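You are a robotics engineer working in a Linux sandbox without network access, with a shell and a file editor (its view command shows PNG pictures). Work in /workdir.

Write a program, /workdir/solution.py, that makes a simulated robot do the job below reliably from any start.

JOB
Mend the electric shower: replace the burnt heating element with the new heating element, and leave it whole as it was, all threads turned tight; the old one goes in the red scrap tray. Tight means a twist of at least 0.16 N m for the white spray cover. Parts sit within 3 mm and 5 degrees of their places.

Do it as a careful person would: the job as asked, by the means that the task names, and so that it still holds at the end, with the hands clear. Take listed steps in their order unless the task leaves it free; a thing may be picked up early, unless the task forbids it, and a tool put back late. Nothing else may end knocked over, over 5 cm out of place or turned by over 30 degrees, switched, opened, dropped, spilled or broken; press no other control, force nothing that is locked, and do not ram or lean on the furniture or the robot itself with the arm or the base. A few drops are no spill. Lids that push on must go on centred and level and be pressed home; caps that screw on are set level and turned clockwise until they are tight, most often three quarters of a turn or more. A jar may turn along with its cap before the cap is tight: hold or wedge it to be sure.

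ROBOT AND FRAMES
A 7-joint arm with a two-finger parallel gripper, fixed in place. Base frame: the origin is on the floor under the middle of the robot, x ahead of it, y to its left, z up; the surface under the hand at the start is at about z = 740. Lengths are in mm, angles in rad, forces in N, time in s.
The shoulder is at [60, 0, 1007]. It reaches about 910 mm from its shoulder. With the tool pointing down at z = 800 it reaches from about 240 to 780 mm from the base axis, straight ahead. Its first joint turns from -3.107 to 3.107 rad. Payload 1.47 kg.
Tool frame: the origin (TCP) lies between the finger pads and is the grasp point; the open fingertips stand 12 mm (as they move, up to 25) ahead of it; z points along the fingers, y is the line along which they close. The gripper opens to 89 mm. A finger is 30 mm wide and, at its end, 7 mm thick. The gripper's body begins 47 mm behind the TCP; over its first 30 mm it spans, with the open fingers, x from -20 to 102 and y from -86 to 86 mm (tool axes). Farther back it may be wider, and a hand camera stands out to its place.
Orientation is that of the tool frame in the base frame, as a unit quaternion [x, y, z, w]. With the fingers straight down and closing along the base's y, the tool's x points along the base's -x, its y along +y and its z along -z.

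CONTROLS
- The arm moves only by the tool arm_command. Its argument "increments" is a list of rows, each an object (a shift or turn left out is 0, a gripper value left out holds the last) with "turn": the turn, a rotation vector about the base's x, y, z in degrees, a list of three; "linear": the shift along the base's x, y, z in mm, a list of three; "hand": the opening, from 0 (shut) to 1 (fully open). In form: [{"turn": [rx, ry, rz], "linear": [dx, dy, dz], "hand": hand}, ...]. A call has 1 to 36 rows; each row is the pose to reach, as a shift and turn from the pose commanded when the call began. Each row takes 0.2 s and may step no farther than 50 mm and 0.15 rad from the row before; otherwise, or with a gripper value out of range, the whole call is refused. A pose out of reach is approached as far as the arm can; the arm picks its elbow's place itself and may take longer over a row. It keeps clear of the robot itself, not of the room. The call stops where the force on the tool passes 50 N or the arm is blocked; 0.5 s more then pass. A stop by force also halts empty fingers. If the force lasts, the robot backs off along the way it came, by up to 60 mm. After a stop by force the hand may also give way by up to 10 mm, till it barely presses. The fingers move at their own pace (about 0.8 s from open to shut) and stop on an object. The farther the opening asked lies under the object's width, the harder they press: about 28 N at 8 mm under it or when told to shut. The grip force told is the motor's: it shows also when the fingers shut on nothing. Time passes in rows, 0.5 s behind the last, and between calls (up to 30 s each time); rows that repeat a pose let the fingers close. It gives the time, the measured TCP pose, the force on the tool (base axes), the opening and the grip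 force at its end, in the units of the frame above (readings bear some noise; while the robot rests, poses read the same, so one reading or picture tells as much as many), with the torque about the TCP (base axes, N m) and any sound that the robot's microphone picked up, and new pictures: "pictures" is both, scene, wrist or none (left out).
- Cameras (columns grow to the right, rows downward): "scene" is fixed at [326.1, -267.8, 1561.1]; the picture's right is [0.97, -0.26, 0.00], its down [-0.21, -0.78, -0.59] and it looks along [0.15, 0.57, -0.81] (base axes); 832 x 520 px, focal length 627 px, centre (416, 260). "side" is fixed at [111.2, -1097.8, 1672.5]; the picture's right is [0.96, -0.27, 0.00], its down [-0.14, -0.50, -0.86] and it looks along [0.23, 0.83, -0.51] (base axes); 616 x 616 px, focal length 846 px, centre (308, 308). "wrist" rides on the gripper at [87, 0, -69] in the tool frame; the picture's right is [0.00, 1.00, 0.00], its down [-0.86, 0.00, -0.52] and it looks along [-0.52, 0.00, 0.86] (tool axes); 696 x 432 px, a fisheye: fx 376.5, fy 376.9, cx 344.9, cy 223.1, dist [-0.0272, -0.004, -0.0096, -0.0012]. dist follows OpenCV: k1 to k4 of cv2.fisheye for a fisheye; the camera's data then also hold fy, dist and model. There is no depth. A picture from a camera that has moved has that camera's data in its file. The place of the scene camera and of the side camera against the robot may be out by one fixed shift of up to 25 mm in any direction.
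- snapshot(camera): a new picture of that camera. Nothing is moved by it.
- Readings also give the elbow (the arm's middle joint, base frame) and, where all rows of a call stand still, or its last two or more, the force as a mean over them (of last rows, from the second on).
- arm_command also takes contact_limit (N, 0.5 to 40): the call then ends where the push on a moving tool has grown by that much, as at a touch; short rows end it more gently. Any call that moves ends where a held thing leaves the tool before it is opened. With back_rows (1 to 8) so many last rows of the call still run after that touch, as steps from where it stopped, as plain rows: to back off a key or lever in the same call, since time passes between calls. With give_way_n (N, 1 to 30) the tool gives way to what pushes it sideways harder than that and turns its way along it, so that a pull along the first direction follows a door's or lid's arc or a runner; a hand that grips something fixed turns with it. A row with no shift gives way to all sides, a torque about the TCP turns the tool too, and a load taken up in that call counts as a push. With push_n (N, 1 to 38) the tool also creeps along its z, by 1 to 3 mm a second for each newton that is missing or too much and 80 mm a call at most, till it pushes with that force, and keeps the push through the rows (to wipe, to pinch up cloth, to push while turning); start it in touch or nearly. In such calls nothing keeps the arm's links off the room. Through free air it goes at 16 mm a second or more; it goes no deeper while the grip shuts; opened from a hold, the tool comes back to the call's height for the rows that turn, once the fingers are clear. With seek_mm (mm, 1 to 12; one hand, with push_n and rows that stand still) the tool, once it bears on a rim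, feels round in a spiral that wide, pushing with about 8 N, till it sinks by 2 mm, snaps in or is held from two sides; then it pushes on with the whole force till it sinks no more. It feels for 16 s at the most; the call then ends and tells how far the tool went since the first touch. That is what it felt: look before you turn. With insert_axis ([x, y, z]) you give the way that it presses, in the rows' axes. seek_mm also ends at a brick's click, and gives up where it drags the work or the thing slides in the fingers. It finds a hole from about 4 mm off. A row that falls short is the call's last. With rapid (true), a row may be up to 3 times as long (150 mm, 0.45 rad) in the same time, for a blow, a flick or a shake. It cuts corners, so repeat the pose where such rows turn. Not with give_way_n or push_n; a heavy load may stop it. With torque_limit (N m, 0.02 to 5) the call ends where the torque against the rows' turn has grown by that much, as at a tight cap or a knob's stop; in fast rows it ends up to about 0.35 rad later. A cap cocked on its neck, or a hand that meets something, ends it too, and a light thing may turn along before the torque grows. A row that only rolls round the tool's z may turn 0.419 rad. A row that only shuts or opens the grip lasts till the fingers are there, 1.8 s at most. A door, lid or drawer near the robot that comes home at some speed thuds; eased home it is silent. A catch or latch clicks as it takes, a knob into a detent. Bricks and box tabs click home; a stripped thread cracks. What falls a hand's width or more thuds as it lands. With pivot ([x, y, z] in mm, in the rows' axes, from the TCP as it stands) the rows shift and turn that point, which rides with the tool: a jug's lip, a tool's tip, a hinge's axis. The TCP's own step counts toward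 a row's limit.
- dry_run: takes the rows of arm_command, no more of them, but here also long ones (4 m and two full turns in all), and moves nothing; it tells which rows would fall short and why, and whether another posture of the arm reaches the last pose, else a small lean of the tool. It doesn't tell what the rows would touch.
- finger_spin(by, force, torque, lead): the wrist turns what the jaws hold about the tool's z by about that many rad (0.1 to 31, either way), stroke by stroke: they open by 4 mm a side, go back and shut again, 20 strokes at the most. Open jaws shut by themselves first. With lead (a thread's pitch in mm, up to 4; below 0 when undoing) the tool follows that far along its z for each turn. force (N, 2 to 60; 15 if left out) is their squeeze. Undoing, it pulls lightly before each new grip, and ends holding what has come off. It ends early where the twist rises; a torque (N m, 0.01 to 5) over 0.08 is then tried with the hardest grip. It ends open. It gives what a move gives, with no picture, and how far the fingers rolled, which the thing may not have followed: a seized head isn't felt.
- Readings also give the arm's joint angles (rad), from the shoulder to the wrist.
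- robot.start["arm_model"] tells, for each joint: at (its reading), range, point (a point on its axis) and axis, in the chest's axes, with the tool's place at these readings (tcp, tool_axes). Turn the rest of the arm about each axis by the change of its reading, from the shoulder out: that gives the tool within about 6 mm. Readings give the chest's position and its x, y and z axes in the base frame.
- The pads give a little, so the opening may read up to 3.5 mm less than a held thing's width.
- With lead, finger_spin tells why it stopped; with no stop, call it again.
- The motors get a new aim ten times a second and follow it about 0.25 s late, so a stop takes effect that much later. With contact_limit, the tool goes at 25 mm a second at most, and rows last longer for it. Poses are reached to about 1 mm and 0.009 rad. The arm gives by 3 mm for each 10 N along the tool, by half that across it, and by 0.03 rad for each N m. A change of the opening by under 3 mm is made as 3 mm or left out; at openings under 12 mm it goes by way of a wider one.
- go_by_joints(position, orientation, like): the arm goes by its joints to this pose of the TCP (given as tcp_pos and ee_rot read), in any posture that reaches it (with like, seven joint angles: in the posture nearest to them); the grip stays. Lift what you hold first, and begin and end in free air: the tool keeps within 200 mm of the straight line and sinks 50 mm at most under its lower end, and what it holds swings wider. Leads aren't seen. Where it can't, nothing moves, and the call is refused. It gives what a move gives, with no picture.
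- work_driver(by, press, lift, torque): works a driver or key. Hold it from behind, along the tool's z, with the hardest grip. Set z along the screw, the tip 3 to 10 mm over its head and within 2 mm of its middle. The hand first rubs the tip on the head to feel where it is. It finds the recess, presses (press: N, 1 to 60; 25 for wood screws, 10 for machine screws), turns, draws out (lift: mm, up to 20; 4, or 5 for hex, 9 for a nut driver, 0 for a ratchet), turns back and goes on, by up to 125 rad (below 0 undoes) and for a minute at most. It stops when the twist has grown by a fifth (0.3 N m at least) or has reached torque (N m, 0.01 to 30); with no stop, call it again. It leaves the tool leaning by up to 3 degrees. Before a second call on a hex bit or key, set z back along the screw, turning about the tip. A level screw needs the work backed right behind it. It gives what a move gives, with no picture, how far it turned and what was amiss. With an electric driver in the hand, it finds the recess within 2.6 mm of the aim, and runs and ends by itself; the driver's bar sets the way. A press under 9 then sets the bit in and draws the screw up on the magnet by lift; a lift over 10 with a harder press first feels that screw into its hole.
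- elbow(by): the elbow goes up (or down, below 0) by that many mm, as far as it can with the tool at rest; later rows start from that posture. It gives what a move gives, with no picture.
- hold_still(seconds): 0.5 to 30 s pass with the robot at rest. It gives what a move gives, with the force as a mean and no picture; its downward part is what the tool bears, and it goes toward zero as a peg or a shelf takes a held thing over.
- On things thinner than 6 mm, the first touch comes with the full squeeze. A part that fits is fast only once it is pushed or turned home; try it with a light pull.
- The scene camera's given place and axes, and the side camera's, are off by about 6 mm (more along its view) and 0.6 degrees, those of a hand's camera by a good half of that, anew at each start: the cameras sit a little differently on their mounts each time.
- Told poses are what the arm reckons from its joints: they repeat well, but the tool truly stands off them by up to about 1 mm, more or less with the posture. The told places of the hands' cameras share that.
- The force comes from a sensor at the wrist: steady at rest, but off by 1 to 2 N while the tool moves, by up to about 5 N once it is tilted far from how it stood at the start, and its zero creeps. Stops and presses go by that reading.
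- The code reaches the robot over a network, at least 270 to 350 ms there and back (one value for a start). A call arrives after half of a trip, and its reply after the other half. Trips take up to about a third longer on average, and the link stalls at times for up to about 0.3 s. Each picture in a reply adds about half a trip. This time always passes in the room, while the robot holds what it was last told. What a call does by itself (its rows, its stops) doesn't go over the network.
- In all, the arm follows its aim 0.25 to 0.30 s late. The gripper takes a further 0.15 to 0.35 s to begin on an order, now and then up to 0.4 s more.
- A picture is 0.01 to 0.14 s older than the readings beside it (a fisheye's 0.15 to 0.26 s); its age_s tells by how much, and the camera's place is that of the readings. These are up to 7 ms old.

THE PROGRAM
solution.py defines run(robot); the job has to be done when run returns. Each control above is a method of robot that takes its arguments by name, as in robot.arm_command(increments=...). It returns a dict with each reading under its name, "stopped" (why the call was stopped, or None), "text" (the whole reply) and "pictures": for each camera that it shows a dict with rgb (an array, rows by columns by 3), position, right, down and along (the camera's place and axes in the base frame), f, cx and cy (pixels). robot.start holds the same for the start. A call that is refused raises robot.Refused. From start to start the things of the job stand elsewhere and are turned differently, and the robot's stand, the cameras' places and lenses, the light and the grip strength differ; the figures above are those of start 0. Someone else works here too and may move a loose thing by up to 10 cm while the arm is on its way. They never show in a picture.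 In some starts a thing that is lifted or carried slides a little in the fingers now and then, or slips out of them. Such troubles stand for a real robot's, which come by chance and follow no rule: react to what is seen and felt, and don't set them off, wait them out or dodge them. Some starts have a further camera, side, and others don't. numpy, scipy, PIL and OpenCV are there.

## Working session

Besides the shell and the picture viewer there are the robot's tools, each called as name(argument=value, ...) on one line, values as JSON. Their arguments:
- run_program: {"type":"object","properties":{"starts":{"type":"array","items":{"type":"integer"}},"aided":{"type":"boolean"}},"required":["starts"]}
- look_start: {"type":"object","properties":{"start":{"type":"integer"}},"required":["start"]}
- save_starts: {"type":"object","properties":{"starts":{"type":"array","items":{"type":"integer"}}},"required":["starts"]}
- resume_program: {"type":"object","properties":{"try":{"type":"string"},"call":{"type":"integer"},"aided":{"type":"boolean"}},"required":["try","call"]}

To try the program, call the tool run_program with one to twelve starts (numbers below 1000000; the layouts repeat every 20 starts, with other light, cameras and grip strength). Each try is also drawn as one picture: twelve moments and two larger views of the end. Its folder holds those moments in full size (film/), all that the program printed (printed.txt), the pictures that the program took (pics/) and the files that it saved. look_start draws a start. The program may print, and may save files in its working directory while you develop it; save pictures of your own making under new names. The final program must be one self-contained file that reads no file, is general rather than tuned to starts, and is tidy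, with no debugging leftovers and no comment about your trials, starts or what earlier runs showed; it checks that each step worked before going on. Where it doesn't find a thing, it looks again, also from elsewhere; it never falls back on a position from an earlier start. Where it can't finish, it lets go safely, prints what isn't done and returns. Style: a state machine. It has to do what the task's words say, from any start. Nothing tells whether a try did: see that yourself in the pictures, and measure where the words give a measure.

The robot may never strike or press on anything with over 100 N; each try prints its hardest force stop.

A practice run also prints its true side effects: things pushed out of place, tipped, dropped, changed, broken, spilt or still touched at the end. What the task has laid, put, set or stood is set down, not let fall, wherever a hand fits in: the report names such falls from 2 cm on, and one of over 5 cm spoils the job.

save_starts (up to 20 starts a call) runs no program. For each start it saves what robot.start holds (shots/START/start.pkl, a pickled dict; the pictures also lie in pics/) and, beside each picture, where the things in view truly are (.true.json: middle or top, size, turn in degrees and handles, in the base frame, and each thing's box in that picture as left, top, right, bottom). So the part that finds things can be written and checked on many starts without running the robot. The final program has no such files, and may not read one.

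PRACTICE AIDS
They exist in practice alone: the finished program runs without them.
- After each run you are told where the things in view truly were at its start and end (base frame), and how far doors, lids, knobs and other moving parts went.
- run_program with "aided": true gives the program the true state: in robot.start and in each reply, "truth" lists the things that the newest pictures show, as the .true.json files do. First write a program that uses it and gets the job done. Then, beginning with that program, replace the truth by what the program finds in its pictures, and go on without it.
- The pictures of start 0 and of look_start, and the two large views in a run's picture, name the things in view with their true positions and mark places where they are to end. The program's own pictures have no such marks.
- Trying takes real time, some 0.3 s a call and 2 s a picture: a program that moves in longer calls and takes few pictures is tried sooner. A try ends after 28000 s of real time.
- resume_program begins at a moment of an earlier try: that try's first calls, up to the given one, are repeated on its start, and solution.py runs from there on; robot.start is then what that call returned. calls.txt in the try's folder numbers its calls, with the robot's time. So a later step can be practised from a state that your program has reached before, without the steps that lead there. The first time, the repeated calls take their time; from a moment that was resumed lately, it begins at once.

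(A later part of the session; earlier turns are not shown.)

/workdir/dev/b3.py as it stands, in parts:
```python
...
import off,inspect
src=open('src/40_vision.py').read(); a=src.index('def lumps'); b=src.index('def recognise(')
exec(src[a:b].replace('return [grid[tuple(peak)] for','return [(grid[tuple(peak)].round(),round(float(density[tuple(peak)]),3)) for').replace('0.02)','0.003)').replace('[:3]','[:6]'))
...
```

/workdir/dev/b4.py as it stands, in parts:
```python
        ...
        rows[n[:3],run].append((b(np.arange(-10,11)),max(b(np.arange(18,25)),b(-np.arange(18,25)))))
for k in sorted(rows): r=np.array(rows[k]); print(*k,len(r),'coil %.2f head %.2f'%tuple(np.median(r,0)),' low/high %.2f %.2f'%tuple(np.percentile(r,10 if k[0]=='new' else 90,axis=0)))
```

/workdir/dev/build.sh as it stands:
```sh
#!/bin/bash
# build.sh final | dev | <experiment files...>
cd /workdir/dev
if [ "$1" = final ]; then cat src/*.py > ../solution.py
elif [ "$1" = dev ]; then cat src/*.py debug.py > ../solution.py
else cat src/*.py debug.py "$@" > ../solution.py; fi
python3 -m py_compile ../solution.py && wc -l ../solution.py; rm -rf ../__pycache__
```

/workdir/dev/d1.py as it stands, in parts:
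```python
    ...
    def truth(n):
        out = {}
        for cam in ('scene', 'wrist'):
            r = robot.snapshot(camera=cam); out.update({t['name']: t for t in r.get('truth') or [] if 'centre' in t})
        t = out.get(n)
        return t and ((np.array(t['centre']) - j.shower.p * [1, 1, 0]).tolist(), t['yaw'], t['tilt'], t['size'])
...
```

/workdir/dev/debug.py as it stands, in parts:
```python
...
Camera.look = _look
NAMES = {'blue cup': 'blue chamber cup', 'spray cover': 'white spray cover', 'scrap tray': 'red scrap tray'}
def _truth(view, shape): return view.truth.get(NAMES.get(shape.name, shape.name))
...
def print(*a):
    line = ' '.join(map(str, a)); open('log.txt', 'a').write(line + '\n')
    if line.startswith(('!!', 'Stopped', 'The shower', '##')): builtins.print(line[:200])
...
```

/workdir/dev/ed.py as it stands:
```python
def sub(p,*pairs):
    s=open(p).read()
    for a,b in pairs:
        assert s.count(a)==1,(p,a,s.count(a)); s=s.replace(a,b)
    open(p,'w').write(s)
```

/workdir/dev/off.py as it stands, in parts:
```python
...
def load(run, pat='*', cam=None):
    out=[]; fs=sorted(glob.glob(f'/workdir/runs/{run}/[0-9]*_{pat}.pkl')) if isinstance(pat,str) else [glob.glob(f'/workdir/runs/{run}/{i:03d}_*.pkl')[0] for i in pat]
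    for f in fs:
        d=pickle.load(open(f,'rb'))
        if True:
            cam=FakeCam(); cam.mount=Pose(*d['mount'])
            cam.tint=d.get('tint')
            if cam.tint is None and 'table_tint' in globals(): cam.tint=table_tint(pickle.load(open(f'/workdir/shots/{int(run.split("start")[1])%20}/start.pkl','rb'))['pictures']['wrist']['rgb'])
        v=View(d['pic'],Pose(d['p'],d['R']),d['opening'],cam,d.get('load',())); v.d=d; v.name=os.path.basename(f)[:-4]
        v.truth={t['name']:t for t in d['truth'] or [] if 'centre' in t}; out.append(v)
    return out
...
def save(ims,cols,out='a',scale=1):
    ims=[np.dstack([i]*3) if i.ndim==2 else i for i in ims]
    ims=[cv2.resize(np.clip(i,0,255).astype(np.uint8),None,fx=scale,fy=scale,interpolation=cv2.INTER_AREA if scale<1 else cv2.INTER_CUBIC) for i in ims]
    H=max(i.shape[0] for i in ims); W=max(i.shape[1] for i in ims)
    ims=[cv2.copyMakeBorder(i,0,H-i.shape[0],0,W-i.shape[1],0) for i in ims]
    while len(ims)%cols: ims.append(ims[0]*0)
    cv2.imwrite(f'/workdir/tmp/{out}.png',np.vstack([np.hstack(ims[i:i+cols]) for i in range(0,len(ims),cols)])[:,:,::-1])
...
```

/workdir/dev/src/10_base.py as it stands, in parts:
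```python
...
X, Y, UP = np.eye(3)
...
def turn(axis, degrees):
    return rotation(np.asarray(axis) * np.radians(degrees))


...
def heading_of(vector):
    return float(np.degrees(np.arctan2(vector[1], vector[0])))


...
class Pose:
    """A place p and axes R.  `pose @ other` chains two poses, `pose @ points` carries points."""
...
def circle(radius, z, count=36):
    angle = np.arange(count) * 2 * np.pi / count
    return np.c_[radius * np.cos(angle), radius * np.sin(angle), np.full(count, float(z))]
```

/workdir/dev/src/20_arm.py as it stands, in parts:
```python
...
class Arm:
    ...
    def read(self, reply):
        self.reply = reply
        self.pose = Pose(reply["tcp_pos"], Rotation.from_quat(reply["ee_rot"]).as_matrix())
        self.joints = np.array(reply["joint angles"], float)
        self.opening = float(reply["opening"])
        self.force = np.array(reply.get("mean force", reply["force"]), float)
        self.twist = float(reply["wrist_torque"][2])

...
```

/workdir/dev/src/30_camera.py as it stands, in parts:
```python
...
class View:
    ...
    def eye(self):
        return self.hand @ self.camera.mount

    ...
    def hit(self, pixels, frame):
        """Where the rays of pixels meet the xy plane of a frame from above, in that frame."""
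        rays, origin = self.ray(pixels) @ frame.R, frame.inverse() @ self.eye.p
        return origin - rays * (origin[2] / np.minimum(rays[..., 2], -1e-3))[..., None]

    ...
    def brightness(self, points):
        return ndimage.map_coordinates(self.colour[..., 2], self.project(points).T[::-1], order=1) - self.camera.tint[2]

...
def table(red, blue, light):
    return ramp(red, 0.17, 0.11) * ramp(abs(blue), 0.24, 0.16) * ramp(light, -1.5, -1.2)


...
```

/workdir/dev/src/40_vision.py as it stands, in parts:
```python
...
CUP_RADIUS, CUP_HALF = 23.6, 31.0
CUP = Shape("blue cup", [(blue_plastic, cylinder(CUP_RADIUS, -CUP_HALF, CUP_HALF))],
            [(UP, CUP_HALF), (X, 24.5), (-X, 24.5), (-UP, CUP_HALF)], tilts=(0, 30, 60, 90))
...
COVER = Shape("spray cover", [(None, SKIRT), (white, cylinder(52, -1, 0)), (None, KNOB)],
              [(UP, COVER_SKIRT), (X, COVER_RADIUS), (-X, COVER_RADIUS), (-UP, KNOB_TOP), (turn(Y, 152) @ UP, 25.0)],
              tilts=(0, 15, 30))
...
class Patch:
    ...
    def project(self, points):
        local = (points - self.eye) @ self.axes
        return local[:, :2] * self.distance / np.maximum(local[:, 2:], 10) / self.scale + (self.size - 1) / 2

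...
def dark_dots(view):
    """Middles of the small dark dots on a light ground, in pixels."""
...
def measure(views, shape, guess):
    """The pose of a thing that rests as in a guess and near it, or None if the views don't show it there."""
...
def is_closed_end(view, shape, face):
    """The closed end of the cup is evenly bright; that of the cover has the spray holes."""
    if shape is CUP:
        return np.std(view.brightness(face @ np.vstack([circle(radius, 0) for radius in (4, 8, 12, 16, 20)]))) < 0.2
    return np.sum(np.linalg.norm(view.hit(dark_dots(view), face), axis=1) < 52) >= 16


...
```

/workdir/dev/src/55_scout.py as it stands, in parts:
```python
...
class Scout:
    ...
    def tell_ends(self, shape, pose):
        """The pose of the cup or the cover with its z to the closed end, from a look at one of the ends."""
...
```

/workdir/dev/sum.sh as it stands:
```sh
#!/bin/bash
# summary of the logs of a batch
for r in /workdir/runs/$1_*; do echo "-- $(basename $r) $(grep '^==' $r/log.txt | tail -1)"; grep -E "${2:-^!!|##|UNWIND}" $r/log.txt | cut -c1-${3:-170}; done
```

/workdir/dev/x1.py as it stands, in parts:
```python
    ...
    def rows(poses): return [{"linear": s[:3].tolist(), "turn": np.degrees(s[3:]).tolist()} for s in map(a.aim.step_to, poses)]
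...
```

```bash
cd /workdir/dev; ./sum.sh 051 'closed end|examined (.*)(cover|cup)|grasp|parking' 150 | head -120
```

```text
-- 051_start523 == inspect spray t=1009 call 426
   parking [340.  530.  740.6] heading 0 pitch 59
   closed end False 0.131 2 20 face tilt 89
   examined 21 spray cover at [352.3 485.1 797.1] tilt 90.0 err [0.3 0.1 0.1] (yaw 96.0 tilt 90) agree [0.97]
   closed end False 0.141 0 24 face tilt 94
   examined 25 spray cover at [352.  484.9 797.1] tilt 90.0 err [-0.  -0.1  0.1] (yaw 96.0 tilt 90) agree [0.97]
   grasp [290.89 479.46 798.53] pitch 55 heading 5 58 40.0 cost 1.4  
   grasp [291.19 478.65 798.53] pitch 55 heading 6 58 40.0 cost 1.4  
   parking [340.  530.  740.6] heading 0 pitch -35
   examined 30 spray cover at [340.  530.1 787.8] tilt 0.0 err [-0.   0.1  0.8] (yaw 100.0 tilt 0) agree [0.98]
   parking [540.  150.  740.6] heading 87 pitch 55
   closed end False 0.301 2 34 face tilt 90
   examined 35 blue cup at [539.6 141.  765.1] tilt 90.0 err [0.6 1.  0.1] (yaw -3.0 tilt 90) agree [0.93]
   grasp [540.59 160.34 780.12] pitch 55 heading -93 74 50 cost 1.6  
   grasp [540.26 160.55 780.12] pitch 55 heading -93 74 50 cost 1.6  
   parking [540.  150.  740.6] heading 0 pitch -35
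   closed end False 0.641 4 40 face tilt 0
   examined 41 blue cup at [541.6 150.8 771.6] tilt 180.0 err [0.6 0.8 0.6] (yaw 86.0 tilt 180) agree [0.91]
   grasp [534.24 150.76 774.62] pitch 55 heading 0 74 50 cost 5.0  
   grasp [533.84 150.69 774.62] pitch 55 heading 0 74 50 cost 5.0  
   parking [540.  130.  740.6] heading 85 pitch -32
   closed end False 0.331 1 46 face tilt 90
   examined 47 blue cup at [563.6 126.2 765.1] tilt 90.0 err [0.6 0.2 0.1] (yaw 175.0 tilt 90) agree [0.93]
   grasp [561.85 106.88 780.12] pitch 55 heading 85 74 50 cost 1.6  
   grasp [561.55 106.1  780.12] pitch 55 heading 85 74 50 cost 1.6  
   parking [540.  150.  740.6] heading 0 pitch -35
   closed end True 0.081 2 52 face tilt 0
   examined 53 blue cup at [541.6 148.9 771.6] tilt 0.0 err [-0.4 -0.1  0.6] (yaw 41.0 tilt 0) agree [0.92]
   grasp [401.68 329.69 777.26] pitch 50 heading -104 40 0.0 cost 0.0  
   grasp [593.31 632.37 771.24] pitch 35 heading 35 38 20 cost 1.4 feel 
   grasp [593.33 632.32 771.24] pitch 35 heading 35 38 20 cost 1.4 feel 
   parking [440.   30.  740.6] heading 115 pitch 35
   grasp [428.65  58.06 768.91] pitch 55 heading -65 38 20 cost -2.0 feel ready
   grasp [428.78  58.78 768.91] pitch 55 heading -66 38 20 cost -2.0 feel ready
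   grasp [541.63 148.86 795.8 ] pitch 0 heading 0 74 50 cost 0.0  ready
   grasp [541.68 148.68 795.8 ] pitch 0 heading 0 74 50 cost 0.0  ready
   grasp [339.96 530.14 844.84] pitch 0 heading 0 58 40.0 cost 0.0  ready
   grasp [339.59 530.69 845.29] pitch 0 heading 0 58 40.0 cost 0.0  ready
-- 051_start524 == inspect spray t=1567 call 693
   parking [ 300.  -350.   740.6] heading 14 pitch 59
   closed end False 0.263 2 20 face tilt 89
   examined 21 spray cover at [ 329.2 -391.9  797.1] tilt 90.0 err [-0.8  0.1  0.1] (yaw 112.0 tilt 90) agree [0.98]
   closed end False 0.253 0 24 face tilt 94
   examined 25 spray cover at [ 329.5 -392.2  797.1] tilt 90.0 err [-0.5 -0.2  0.1] (yaw 112.0 tilt 90) agree [0.97]
   grasp [ 272.38 -414.55  798.53] pitch 55 heading 21 58 40.0 cost 1.5  
   grasp [ 273.37 -414.6   798.53] pitch 55 heading 22 58 40.0 cost 1.5  
   parking [ 300.  -350.   740.6] heading 0 pitch -35
   examined 30 spray cover at [ 300.6 -349.9  787.8] tilt 0.0 err [0.6 0.1 0.8] (yaw 165.0 tilt 0) agree [0.98]
   parking [ 300.  -510.   740.6] heading 0 pitch 55
   closed end False 0.318 0 34 face tilt 90
   examined 35 blue cup at [ 290.2 -500.3  765.1] tilt 90.0 err [ 0.2 -0.3  0.1] (yaw -92.0 tilt 90) agree [0.91]
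   grasp [ 306.17 -500.84  781.4 ] pitch 45 heading 178 74 50 cost 2.2  
   grasp [ 306.14 -500.19  781.4 ] pitch 45 heading 179 74 50 cost 2.2  
   parking [ 280.  -530.   740.6] heading -177 pitch -39
   closed end False 0.377 2 40 face tilt 0
   examined 41 blue cup at [ 275.1 -531.9  771.6] tilt 180.0 agree [0.91]
   grasp [ 267.69 -531.88  774.62] pitch 55 heading 0 74 50 cost 5.0  
   grasp [ 266.99 -532.22  774.62] pitch 55 heading 0 74 50 cost 5.0  
   parking [520.   90.  740.6] heading 121 pitch -32
   closed end False 0.269 0 46 face tilt 90
   examined 47 blue cup at [517.   86.6 765.1] tilt 90.0 err [0.  0.6 0.1] (yaw 31.0 tilt 90) agree [0.92]
   grasp [510.52  97.33 781.89] pitch 35 heading -59 74 50 cost 2.3  
   grasp [510.55  97.08 781.89] pitch 35 heading -59 74 50 cost 2.3  
   parking [ 280.  -530.   740.6] heading -177 pitch -40
   closed end False 0.360 4 52 face tilt 0
   examined 53 blue cup at [ 276.  -530.6  771.6] tilt 180.0 err [0.  0.4 0.6] (yaw -117.0 tilt 180) agree [0.91]
   grasp [ 268.67 -530.66  774.62] pitch 55 heading 0 74 50 cost 5.0  
   grasp [ 268.11 -530.99  774.62] pitch 55 heading 0 74 50 cost 5.0  
   parking [520.   90.  740.6] heading 121 pitch -32
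   closed end False 0.218 0 58 face tilt 90
   examined 59 blue cup at [523.5  90.5 765.1] tilt 90.0 err [-0.5  0.5  0.1] (yaw 31.0 tilt 90) agree [0.92]
   grasp [517.01 101.21 781.89] pitch 35 heading -59 74 50 cost 2.3  
   grasp [516.93 101.1  781.89] pitch 35 heading -59 74 50 cost 2.3  
   parking [ 280.  -530.   740.6] heading -177 pitch -40
   closed end False 0.360 1 64 face tilt 0
   examined 65 blue cup at [ 266.2 -529.9  771.6] tilt 180.0 err [0.2 0.1 0.6] (yaw -111.0 tilt 180) agree [0.9]
   grasp [ 258.84 -529.89  774.62] pitch 55 heading 0 74 50 cost 5.0  
   grasp [ 258.   -530.1   774.62] pitch 55 heading 0 74 50 cost 5.0  
   parking [520.   90.  740.6] heading 121 pitch -32
   closed end False 0.260 0 70 face tilt 90
   examined 71 blue cup at [520.8  89.2 765.1] tilt 90.0 err [-0.2  1.2  0.1] (yaw 31.0 tilt 90) agree [0.92]
   grasp [514.3   99.91 781.89] pitch 35 heading -59 74 50 cost 2.3  
   grasp [514.14  99.31 781.89] pitch 35 heading -59 74 50 cost 2.3  
   parking [ 280.  -530.   740.6] heading -177 pitch -40
   closed end False 0.372 1 76 face tilt 0
   examined 77 blue cup at [ 277.3 -529.2  771.6] tilt 180.0 agree [0.91]
   grasp [ 269.9  -529.25  774.62] pitch 55 heading 0 74 50 cost 5.0  
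   grasp [ 269.72 -529.45  774.62] pitch 55 heading 0 74 50 cost 5.0  
   parking [520.   90.  740.6] heading 121 pitch -32
   closed end False 0.274 0 82 face tilt 90
   examined 83 blue cup at [518.3  87.5 765.1] tilt 90.0 err [0.3 0.5 0.1] (yaw 31.0 tilt 90) agree [0.92]
   grasp [511.81  98.2  781.89] pitch 35 heading -59 74 50 cost 2.3  
   grasp [511.67  97.96 781.89] pitch 35 heading -59 74 50 cost 2.3  
   closed end False 0.258 0 87 face tilt 90
   examined 88 blue cup at [495.  103.1 765.1] tilt 90.0 err [0.  1.1 0.1] (yaw 32.0 tilt 90) agree [0.92]
   grasp [489.42 112.15 781.09] pitch 20 heading -58 74 50 cost 2.9  
   grasp [489.51 111.71 781.09] pitch 20 heading -57 74 50 cost 2.9  
   parking [ 280.  -530.   740.6] heading -137 pitch -43
   closed end False 0.375 1 93 face tilt 0
   examined 94 blue cup at [ 259.6 -548.8  771.6] tilt 180.0 err [0.6 0.2 0.6] (yaw -88.0 tilt 180) agree [0.91]
   grasp [ 252.23 -548.82  774.62] pitch 55 heading 0 74 50 cost 5.0  
   grasp [ 251.31 -549.19  774.62] pitch 55 heading 0 74 50 cost 5.0  
   parking [520.   90.  740.6] heading 121 pitch -32
   closed end False 0.234 0 99 face tilt 90
   examined 100 blue cup at [516.5  85.9 765.1] tilt 90.0 err [-0.5  0.9  0.1] (yaw 32.0 tilt 90) agree [0.92]
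   grasp [509.95  96.62 781.89] pitch 35 heading -58 74 50 cost 2.3  
   grasp [510.03  96.09 781.89] pitch 35 heading -59 74 50 cost 2.3  
   parking [ 280.  -530.   740.6] heading -177 pitch -40
   closed end True 0.074 0 104 face tilt 0
   examined 105 blue cup at [464.7 181.  771.6] tilt 0.0 err [ 0.7 -1.   0.6] (yaw 43.0 tilt 0) agree [0.96]
   closed end True 0.099 1 108 face tilt 0
   examined 109 blue cup at [464.3 181.8 771.6] tilt 0.0 err [ 0.3 -0.2  0.6] (yaw 43.0 tilt 0) agree [0.91]
   grasp [ 431.91 -523.39  777.35] pitch 50 heading -11 40 0.0 cost 1.0  
   grasp [ 459.8  -137.74  770.71] pitch 20 heading -167 38 20 cost 1.3 feel 
   grasp [ 460.37 -137.93  770.71] pitch 20 heading -168 38 20 cost 1.3 feel 
   parking [ 280.  -530.   740.6] heading 3 pitch 20
   grasp [ 248.76 -529.52  768.91] pitch 55 heading 2 38 20 cost -2.0 feel ready
   grasp [ 248.72 -530.08  768.91] pitch 55 heading 2 38 20 cost -2.0 feel ready
   grasp [464.31 181.77 795.8 ] pitch 0 heading 0 74 50 cost 0.0  ready
   grasp [465.28 181.92 795.8 ] pitch 0 heading 0 74 50 cost 0.0  ready
```

```bash
cd /workdir/dev; export OMP_NUM_THREADS=1; cat > y4.py <<'EOF'
from off import *
ims=[]
for run in ('051_start523','051_start524','051_start529','051_start530'):
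    vs=load(run,'*tell_ends')
    for v in vs:
        if 'cup' not in v.d['part']: continue
        im=np.clip(v.rgb[110:330,230:460]*1.6,0,255).astype(np.uint8).copy(); cv2.putText(im,run[-3:]+' '+v.name[:3],(3,14),0,0.5,(255,255,0),1); ims.append(im)
save(ims[:24],6,'a',1)
EOF
python3 y4.py; grep -h 'closed end' ../runs/051_start52[49]/log.txt ../runs/051_start530/log.txt | cut -c14- | tr '\n' ';'
```

```text
 False 0.263 2 20 face tilt 89; False 0.253 0 24 face tilt 94; False 0.318 0 34 face tilt 90; False 0.377 2 40 face tilt 0; False 0.269 0 46 face tilt 90; False 0.360 4 52 face tilt 0; False 0.218 0 58 face tilt 90; False 0.360 1 64 face tilt 0; False 0.260 0 70 face tilt 90; False 0.372 1 76 face tilt 0; False 0.274 0 82 face tilt 90; False 0.258 0 87 face tilt 90; False 0.375 1 93 face tilt 0; False 0.234 0 99 face tilt 90; True 0.074 0 104 face tilt 0; True 0.099 1 108 face tilt 0; True 0.138 54 20 face tilt 89; True 0.185 0 30 face tilt 90; False 0.362 1 36 face tilt 0; False 0.331 1 42 face tilt 90; True 0.075 0 48 face tilt 0; False 0.121 1 20 face tilt 90; False 0.327 1 30 face tilt 90; False 0.599 2 36 face tilt 0; False 0.314 3 42 face tilt 90; True 0.071 0 48 face tilt 0;
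```

View /workdir/tmp/a.png

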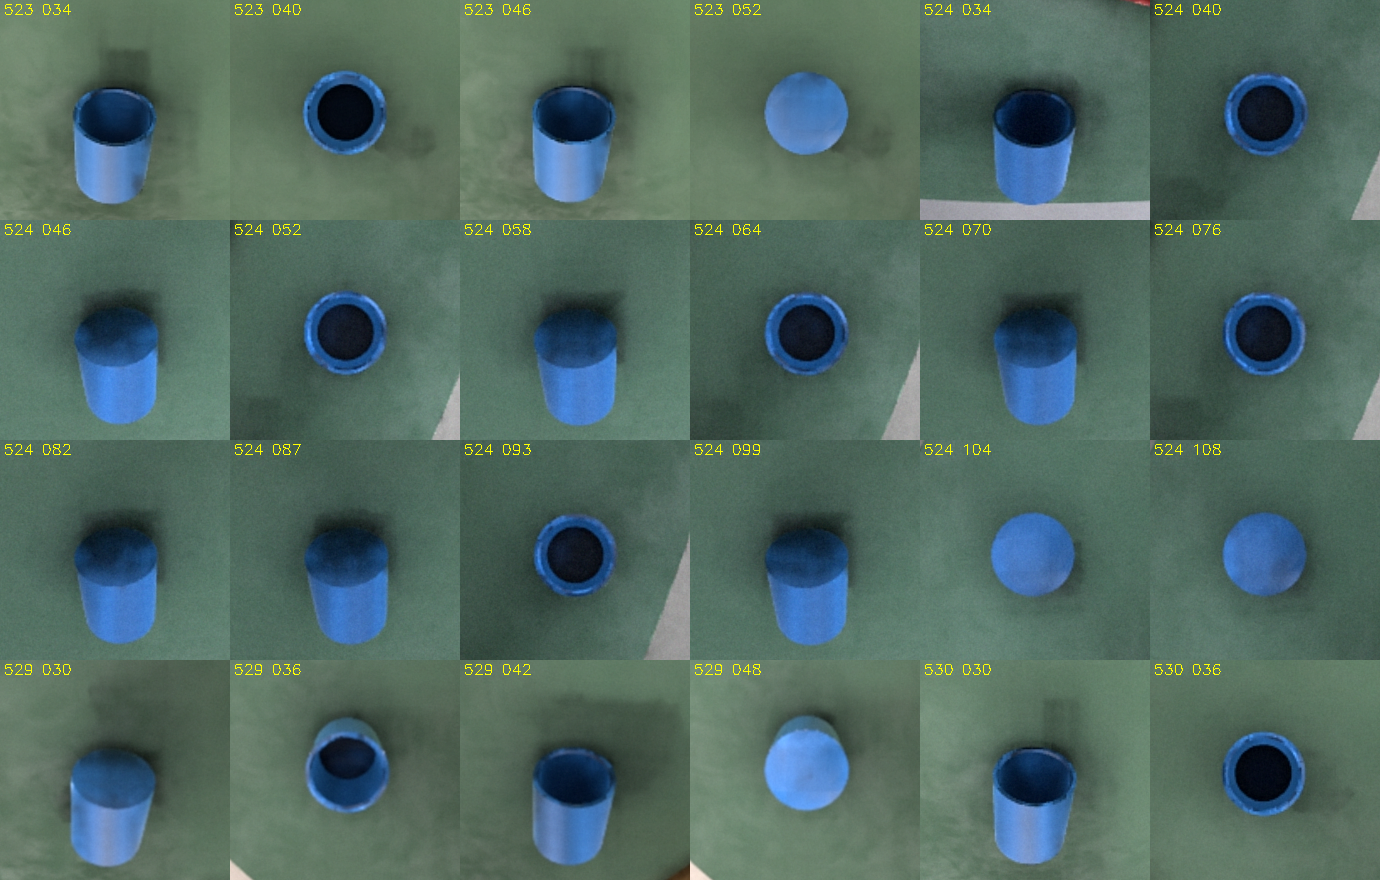

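```bash
cd /workdir/dev; export OMP_NUM_THREADS=1; cat > y4.py <<'EOF'
from off import *
ims=[]; rows=[]
for run in sorted(os.listdir('/workdir/runs')):
    if run<'036' or not glob.glob(f'/workdir/runs/{run}/*tell_ends.pkl'): continue
    for v in load(run,'*tell_ends'):
        t=v.truth.get('blue chamber cup')
        if not t or 'cup' not in (v.d.get('part') or ''): continue
        c=np.array(t['centre'],float)
        if t['tilt']<3 or t['tilt']>177: g=Pose(c)
        elif abs(t['tilt']-90)<3: g=Pose(c,turn(UP,heading_of(v.eye.p-c))@turn(Y,90))
        else: continue
        pose=measure([v],CUP,g)
        if not pose: continue
        face=pose@Pose(CUP_HALF*UP)
        pts=np.vstack([circle(r,0) for r in (4,8,12,16)]); b=v.brightness(face@pts)
        rim=circle(21.5,0); br=v.brightness(face@rim)
        up=(face@pts)[:,2]-face.p[2]; upr=(face@rim)[:,2]-face.p[2]
        allp=np.vstack([circle(r,0) for r in (4,8,12,16,20)])
        f1=np.median(br[upr>-1])-np.median(b[up>-1])
        f2=b[up>4].mean()-b[up<-4].mean() if up.max()>5 else 0
        # sharpest rise in brightness from the inside out, on rays across the upper rim
        rs=np.arange(8,23.1,1.0); prof=np.array([np.median(v.brightness(face@circle(r,0)[upr>=0.5*upr.max()-0.1])) for r in rs])
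        rows.append((run[:3]+'_'+run[9:],v.name[:3],t['tilt'],np.std(v.brightness(face@allp)),f1,f2,prof.max()-prof[:8].mean()))
        if 80<t['tilt']<100:
            p=v.project(face.p).round().astype(int); im=np.clip(v.rgb[max(p[1]-60,0):p[1]+70,p[0]-65:p[0]+65]*1.8,0,255).astype(np.uint8).copy()
            cv2.putText(im,'%.2f %.2f'%(f1,f2),(3,12),0,0.45,(255,255,0),1); cv2.putText(im,'%.2f %.2f'%(rows[-1][3],rows[-1][6]),(3,126),0,0.45,(255,255,255),1); ims.append((f2,im))
for T in (0,180):
    a=np.array([r[3:] for r in rows if abs(r[2]-T)<4]); print(T,len(a),a.min(0),a.max(0))
save([i for _,i in sorted(ims,key=lambda x:x[0])],10,'a',1)
EOF
python3 y4.py
```

```text
0 26 [ 0.04 -0.09  0.    0.01] [0.1  0.09 0.   0.08]
180 16 [0.36 0.87 0.   1.14] [0.61 1.62 0.   2.01]
```

View /workdir/tmp/a.png

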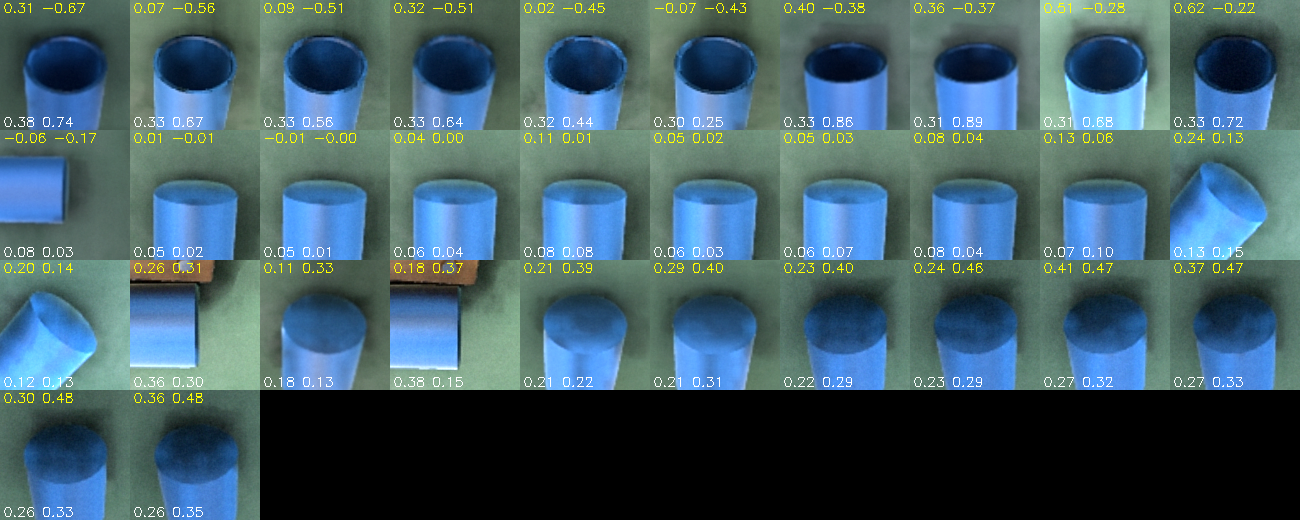

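```bash
cd /workdir/dev; export OMP_NUM_THREADS=1; python3 - <<'EOF'
from ed import sub
sub('src/40_vision.py',
('''    """The closed end of the cup is evenly bright; that of the cover has the spray holes."""
    if shape is CUP:
        return np.std(view.brightness(face @ np.vstack([circle(radius, 0) for radius in (4, 8, 12, 16, 20)]))) < 0.2
    return np.sum(np.linalg.norm(view.hit(dark_dots(view), face), axis=1) < 52) >= 16
''','''    """The cover's closed end has the spray holes; the cup's is evenly bright, or darkens towards the table."""
    if shape is COVER:
        return np.sum(np.linalg.norm(view.hit(dark_dots(view), face), axis=1) < 52) >= 16
    points = face @ np.vstack([circle(radius, 0) for radius in (4, 8, 12, 16, 20)])
    brightness = view.brightness(points)
    return np.std(brightness) < 0.2 or np.mean(brightness * (points[:, 2] - face.p[2])) > 0.6
'''))
s=open('y4.py').read().replace("prof.max()-prof[:8].mean()","np.mean(v.brightness(face@allp)*((face@allp)[:,2]-face.p[2]))")
s+="\nprint(np.array(sorted([(r[5],r[3],r[6]) for r in rows if 80<r[2]<100])).T)\n"
open('y4.py','w').write(s)
EOF
python3 y4.py; grep -v '^   q' ../runs/051_start524/log.txt | grep -B12 -A8 '5 pick: the grip' | cut -c1-170
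```

```text
0 26 [ 0.04 -0.09  0.    0.  ] [0.1  0.09 0.   0.  ]
180 16 [0.36 0.87 0.   0.  ] [0.61 1.62 0.   0.  ]
[[-0.67 -0.56 -0.51 -0.51 -0.45 -0.43 -0.38 -0.37 -0.28 -0.22 -0.17 -0.01 -0.    0.    0.01  0.02  0.03  0.04  0.06  0.13  0.14  0.31  0.33  0.37  0.39  0.4   0.4
   0.46  0.47  0.47  0.48  0.48]
 [ 0.38  0.33  0.33  0.33  0.32  0.3   0.33  0.31  0.31  0.33  0.08  0.05  0.05  0.06  0.08  0.06  0.06  0.08  0.07  0.13  0.12  0.36  0.18  0.38  0.21  0.21  0.22
   0.23  0.27  0.27  0.26  0.26]
 [-3.   -2.69 -2.57 -2.46 -2.43 -2.36 -2.22 -2.16 -1.71 -1.44 -0.73 -0.18 -0.18 -0.13 -0.09 -0.07 -0.03  0.01  0.12  0.51  0.51  1.68  1.51  1.88  1.9   1.91  1.91
   2.01  2.15  2.2   2.19  2.13]]
   release blue cup [ 571.5 -350.   867.8] T -0.03
== press blue t=1346 call 590
   touch 1.3 [ 570.1 -350.6  897.9] F [ 0.4 -0.8  1.1]
   bear 18 [ 570.9 -351.2  897.4] F [-2.26  0.61 14.35] 
   HEARD  snap t 1357.4 call 596 [ 570.  -350.6  896.5]
   bear 37 [ 570.  -350.6  896.5] F [-3.11  1.47 31.85] 
   OFF [ -4.7   3.2 -24.6] [ 3.57 -2.92  6.15]
   touch 0.1 [ 570.  -349.7  896.7] F [ 0.7 -0.9  1.2]
== pick spray t=1367 call 602
   grasp [ 300.63 -349.93  844.82] pitch 0 heading 0 58 40.0 cost 0.0  ready
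   measure 126 spray cover at [ 300.6 -350.4  788.1] tilt 0.0 err [ 0.6 -0.4  1.1] (yaw 165.0 tilt 0) 
   grasp [ 300.57 -350.36  845.07] pitch 0 heading 0 58 40.0 cost 0.0  ready
!! 5 pick: the grip missed the spray cover | p [ 300. -350.  845.] op 0 call 608
== recover spray t=1379 call 608
   release spray cover [ 300.2 -350.3  845.1] T -0.03
== locate spray t=1385 call 611
   measure 127 spray cover at [ 265.9 -414.1  788.1] tilt 0.0 err [-0.1 -0.1  1.1] (yaw 165.0 tilt 0) 
   examined 130 spray cover at [ 265.9 -414.1  788.1] tilt 0.0 err [-0.1 -0.1  1.1] (yaw 165.0 tilt 0) agree [0.98]
   measure 130 spray cover at [ 266.3 -414.2  787.6] tilt 0.0 err [ 0.3 -0.2  0.6] (yaw 165.0 tilt 0) 
   examined 133 spray cover at [ 266.3 -414.2  787.6] tilt 0.0 err [ 0.3 -0.2  0.6] (yaw 165.0 tilt 0) agree [0.98]
== pick spray t=1409 call 623
```

```bash
cd /workdir/dev; grep -v '^   q' ../runs/051_start530/log.txt | grep -B10 -A26 '3 pick: the part' | cut -c1-170
```

```text
   release new heating element [320.2 550.  764.3] T -0.02
== locate new t=661 call 283
   measure 58 new heating element at [320.2 548.9 749.4] tilt 90.0 err [ 0.2 -0.1  0.4] (yaw -87.0 tilt 90) agree [0.84 0.57]
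   examined 61 new heating element at [320.2 548.9 749.4] tilt 90.0 err [ 0.2 -0.1  0.4] (yaw -87.0 tilt 90) agree [0.84 0.57]
== pick new t=672 call 289
   grasp [290.05 547.11 768.71] pitch 55 heading 3 38 20 cost -2.0 feel ready
   measure 61 new heating element at [319.8 549.1 749.4] tilt 90.0 err [-0.2  0.1  0.4] (yaw -87.0 tilt 90) agree [0.85 0.69]
   grasp [289.64 547.4  768.71] pitch 55 heading 3 38 20 cost -2.0 feel ready
   touch -0.0 [288.6 547.3 766.3] F [ 0.  -0.4  1.1]
   shut 20.0 gf 28.6 p [288.8 547.2 768. ]
!! 3 pick: the part has slipped from the fingers | p [289. 548. 809.] op 0 call 298
    : [37.9, 217.1, 1209.0] | joints allow a turn about the tool's z of: [0.698, -5.411] | 
== recover new t=694 call 298
   release new heating element [288.9 547.6 808.7] T 0.09
== locate new t=700 call 301
   measure 62 new heating element at [309.8 550.8 749.4] tilt 90.0 err [-0.2 -0.2  0.4] (yaw -51.0 tilt 90) agree [0.85 0.56]
   examined 65 new heating element at [309.8 550.8 749.4] tilt 90.0 err [-0.2 -0.2  0.4] (yaw -51.0 tilt 90) agree [0.85 0.56]
== pick new t=712 call 307
   grasp [293.35 537.8  766.85] pitch 0 heading 38 38 20 cost 0.0 feel 
   measure 65 new heating element at [309.7 550.9 749.4] tilt 90.0 err [-0.3 -0.1  0.4] (yaw -51.0 tilt 90) agree [0.75 0.76]
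   grasp [293.11 538.01 766.85] pitch 0 heading 38 38 20 cost 0.0 feel 
   touch 0.1 [293.  538.4 764.3] F [ 0.1 -0.3  0.7]
!! 3 pick: the grip missed the new heating element | p [293. 538. 767.] op 0 call 315
== recover new t=732 call 315
   release new heating element [293.  538.5 766.7] T -0.02
== locate new t=737 call 318
   measure 66 new heating element at [352.4 476.4 749.4] tilt 90.0 err [-0.6 -0.6  0.4] (yaw -23.0 tilt 90) agree [0.79 0.6 ]
   examined 69 new heating element at [352.4 476.4 749.4] tilt 90.0 err [-0.6 -0.6  0.4] (yaw -23.0 tilt 90) agree [0.79 0.6 ]
   measure 69 new heating element at [352.3 476.7 749.4] tilt 90.0 err [-0.7 -0.3  0.4] (yaw -23.0 tilt 90) agree [0.84 0.6 ]
   examined 72 new heating element at [352.3 476.7 749.4] tilt 90.0 err [-0.7 -0.3  0.4] (yaw -23.0 tilt 90) agree [0.84 0.6 ]
== pick new t=766 call 330
   grasp [343.7  457.54 766.85] pitch 0 heading 66 38 20 cost 0.0 feel 
   measure 72 new heating element at [352.8 476.6 749.4] tilt 90.0 err [-0.2 -0.4  0.4] (yaw -23.0 tilt 90) agree [0.84 0.75]
   grasp [344.29 457.35 766.85] pitch 0 heading 66 38 20 cost 0.0 feel 
   touch 0.0 [344.3 458.6 764.2] F [0.3 0.1 0.5]
   shut 20.0 gf 27.8 p [344.4 458.4 766.8]
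== park new t=788 call 339
```

```bash
cd /workdir/dev; export OMP_NUM_THREADS=1; cat > y5.py <<'EOF'
import glob,pickle,collections
c=collections.Counter()
for f in sorted(glob.glob('/workdir/runs/04[3-6]*/[0-9]*.pkl')+glob.glob('/workdir/runs/05*/[0-9]*.pkl')):
    if not any(k in f for k in ('park-look','set_on','pick-app','scrap')): continue
    d=pickle.load(open(f,'rb'))
    for t in d['truth'] or []:
        if 'heating' in t['name'] and 'centre' in t and abs(t['centre'][0]-570)<2 and 835<t['centre'][2]<841:
            c[(t['name'],round(t['yaw']/10)*10,t['tilt'])]+=1; last=t
print(c); print(last)
EOF
python3 y5.py; cat ../start0/pics/000_wrist.json | head -c 600; ls ../shots/0; python3 -c "
import json;d=json.load(open('/workdir/shots/0/pics/000_scene.true.json'));print(json.dumps(d)[:2500])"
```

```text
Counter({('new heating element', 90, 0): 191, ('burnt heating element', -90, 0): 28, ('new heating element', -90, 0): 13})
{'name': 'new heating element', 'centre': [570.0, 350.0, 838.0], 'size': [26.0, 18.0, 54.0], 'yaw': 90.0, 'tilt': 0, 'foot_top_z': [811.0, 865.0]}
{"position": [284.2, 385.7, 1170.8], "right": [0.0019, 1.0, -0.002], "down": [0.8573, -0.0006, 0.5149], "along": [0.5149, -0.0027, -0.8573], "f": 376.5, "cx": 344.9, "cy": 223.1, "fy": 376.9, "dist": [-0.0272, -0.004, -0.0096, -0.0012], "model": "fisheye", "age_s": 0.228}pics
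start.pkl
{"time_s": 0.0, "things": [{"name": "new heating element", "centre": [483.0, 226.0, 754.0], "size": [26.0, 18.0, 54.0], "yaw": -98.0, "tilt": 105, "foot_top_z": [738.0, 770.0], "box": [413, 281, 449, 304]}, {"name": "white spray cover", "centre": [570.0, 150.0, 850.0], "size": [113.0, 113.0, 95.0], "yaw": -90.0, "tilt": 0, "foot_top_z": [802.0, 897.0], "box": [465, 242, 553, 340]}, {"name": "red scrap tray", "top": [458.0, 16.0, 744.0], "size": [124.0, 84.0], "yaw": -60.0}, {"name": "element board", "centre": [510.0, 340.0, 749.0], "size": [130.0, 50.0, 18.0], "yaw": -90.0, "tilt": 0, "foot_top_z": [740.0, 758.0], "box": [404, 201, 455, 273]}]}
```

```bash
cd /workdir/dev; export OMP_NUM_THREADS=1; cat > y5.py <<'EOF'
from off import *
import collections
best=collections.defaultdict(list)
for f in sorted(glob.glob('/workdir/runs/0[3-5]*/[0-9]*.pkl')):
    if not any(k in f for k in ('park-look','set_on','plug','pick-app')): continue
    d=pickle.load(open(f,'rb'))
    if 'mount' not in d: continue
    for t in d['truth'] or []:
        if 'heating' in t['name'] and 'centre' in t and 'box' in t:
            b=t['box']; w,h=b[2]-b[0],b[3]-b[1]
            if b[0]<5 or b[1]<5 or b[2]>690 or b[3]>425: continue
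            up=t['tilt']<8
            if 'plug' in f and up: key=('plug',round(t['yaw']/90)*90)
            elif 'pick' in f and 'new' in t['name'] and 'new' in (d.get('part') or '') and t['tilt']==90: key=('lying',0)
            else: continue
            best[key].append((w*h*d['pic']['rgb'].mean(),f,b))
ims=[]
for k in sorted(best):
    L=sorted(best[k],reverse=True); print(k,len(L)); seen=set()
    for _,f,b in L:
        r=f.split('/')[3]
        if r in seen: continue
        seen.add(r); im=pickle.load(open(f,'rb'))['pic']['rgb']; cx,cy=(b[0]+b[2])//2,(b[1]+b[3])//2
        im=cv2.resize(np.clip(im[max(cy-85,0):cy+85,cx-70:cx+70]*1.3,0,255).astype(np.uint8),None,fx=2,fy=2,interpolation=cv2.INTER_CUBIC)
        cv2.putText(im,str(k),(3,14),0,0.5,(255,255,0),1); ims.append(im)
        if len(seen)==5: break
save(ims,5,'a',1)
EOF
python3 y5.py
```

```text
Traceback (most recent call last):
  File "/workdir/dev/y5.py", line 27, in <module>
    save(ims,5,'a',1)
    ~~~~^^^^^^^^^^^^^
  File "/workdir/dev/off.py", line 23, in save
    H=max(i.shape[0] for i in ims); W=max(i.shape[1] for i in ims)
ValueError: max() iterable argument is empty
```

View /workdir/tmp/a.png

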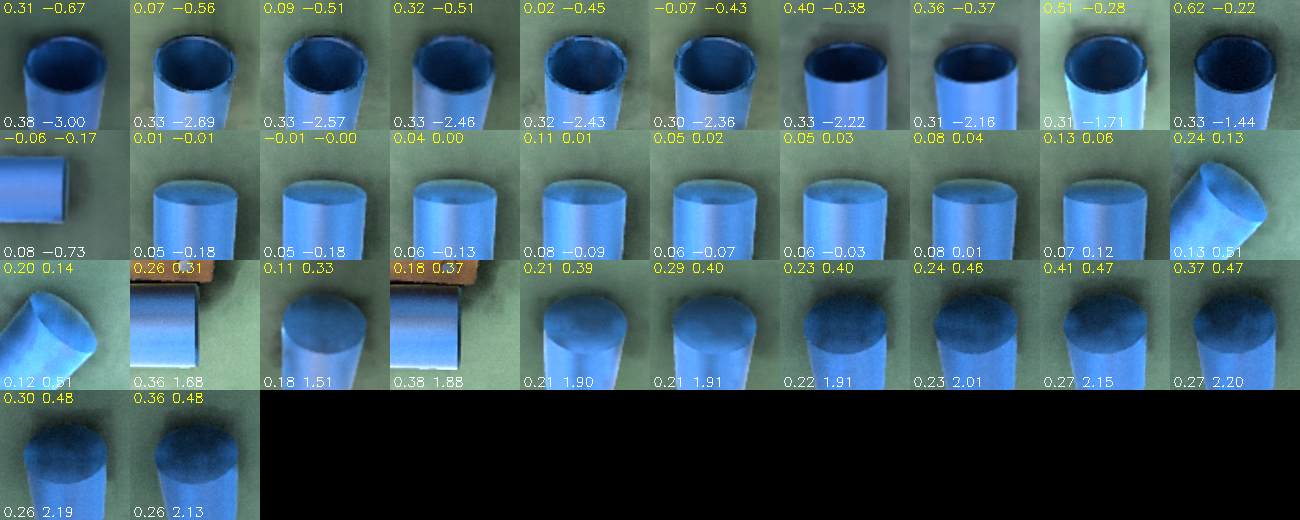

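```bash
cd /workdir/dev; export OMP_NUM_THREADS=1; cat > y5.py <<'EOF'
from off import *
import collections
best=collections.defaultdict(list)
for f in sorted(glob.glob('/workdir/runs/04[0-9]*/[0-9]*.pkl')+glob.glob('/workdir/runs/05*/[0-9]*.pkl')):
    if not any(k in f for k in ('plug','pick-app')): continue
    run=f.split('/')[3]; v=load(run,[int(os.path.basename(f)[:3])])[0]
    t=v.truth.get('new heating element')
    if not t or 'new' not in (v.d.get('part') or ''): continue
    if 'plug' in f and t['tilt']<8: key=('plug',round(t['yaw']/90)*90)
    elif 'pick' in f and t['tilt']==90 and abs(v.hand.R[2,0])>0.7: key=('lying',0)
    else: continue
    p=v.project(np.array(t['centre'],float)).round().astype(int)
    sharp=cv2.Laplacian(cv2.GaussianBlur(v.rgb.mean(2),(0,0),1.2),-1)[max(p[1]-60,0):p[1]+60,p[0]-40:p[0]+40].std()
    best[key].append((sharp,run,v.rgb[max(p[1]-85,0):p[1]+85,p[0]-70:p[0]+70].copy()))
ims=[]
for k in sorted(best):
    L=sorted(best[k],key=lambda x:-x[0]); print(k,len(L),set(r for _,r,_ in L) if len(L)<8 else ''); seen=set(); row=[]
    for _,r,im in L:
        if r in seen: continue
        seen.add(r); im=cv2.resize(np.clip(im*1.3,0,255).astype(np.uint8),None,fx=2,fy=2,interpolation=cv2.INTER_CUBIC)
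        cv2.putText(im,str(k)+r[9:],(3,14),0,0.5,(255,255,0),1); row.append(im)
        if len(seen)==5: break
    ims+=row+[row[0]*0]*(5-len(row))
save(ims,5,'a',1)
EOF
python3 y5.py
```

```text
('lying', 0) 44 
('plug', -90) 3 {'046_start473', '040_start19', '046_start462'}
('plug', 90) 33 
```

View /workdir/tmp/a.png

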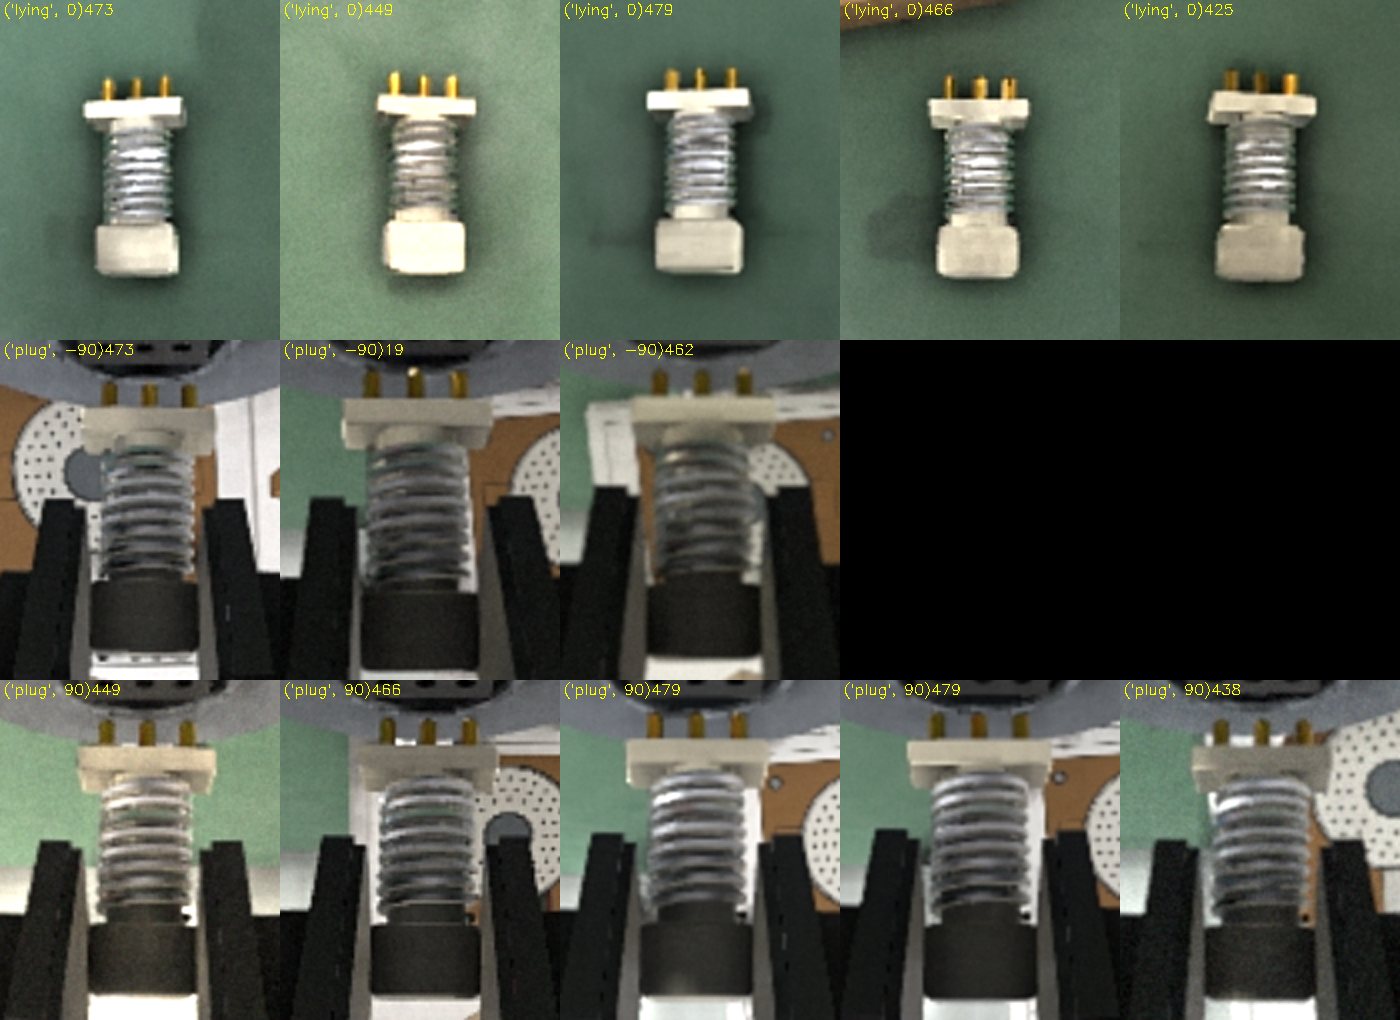

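```bash
cd /workdir/runs; for r in 044_start449 046_start466 046_start473 046_start462 051_start523; do echo $r; grep -A6 '== press new' $r/log.txt | grep -E 'HEARD|touch' | cut -c1-90; done; python3 - <<'EOF'
import cv2
im=cv2.imread('/workdir/start0/pics/000_scene.png'); print(im.shape)
EOF
```

```text
044_start449
   touch 1.1 [570.3  51.  890.7] F [0.2 0.  0. ]
   HEARD  snap t 491.7 call 196 [570.8  51.1 889.4]
   touch 0.1 [570.7  50.4 889.7] F [ 0.3  0.2 -0.1]
046_start466
   touch 1.3 [570.7 250.7 890.5] F [-0.5  0.9  0.3]
   HEARD  snap t 566.2 call 234 [570.9 250.8 889.3]
   touch 0.1 [569.4 251.2 889.3] F [-0.5  0.9  0.2]
046_start473
   touch 1.2 [570.  351.6 891. ] F [ 0.  -0.3  0.9]
   HEARD  snap t 697.1 call 310 [569.7 351.3 889.8]
   touch 0.4 [569.8 350.6 890.2] F [-0.5 -0.3  0.3]
046_start462
   touch 1.0 [571.  250.  890.6] F [0.2 0.  0.9]
   HEARD  snap t 730.9 call 317 [571.  250.4 889.5]
   touch 0.2 [570.2 249.3 889.8] F [-0.5 -0.1  0.7]
051_start523
   touch 1.2 [570.2 400.4 890.8] F [-0.5  0.   0.1]
   HEARD  snap t 782.0 call 317 [570.2 400.4 889.6]
   touch -0.1 [570.5 400.5 889.5] F [-0.5  0.1  0. ]
(520, 832, 3)
```

```bash
cd /workdir/dev; ./build.sh dev
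```

```text
1862 ../solution.py
```

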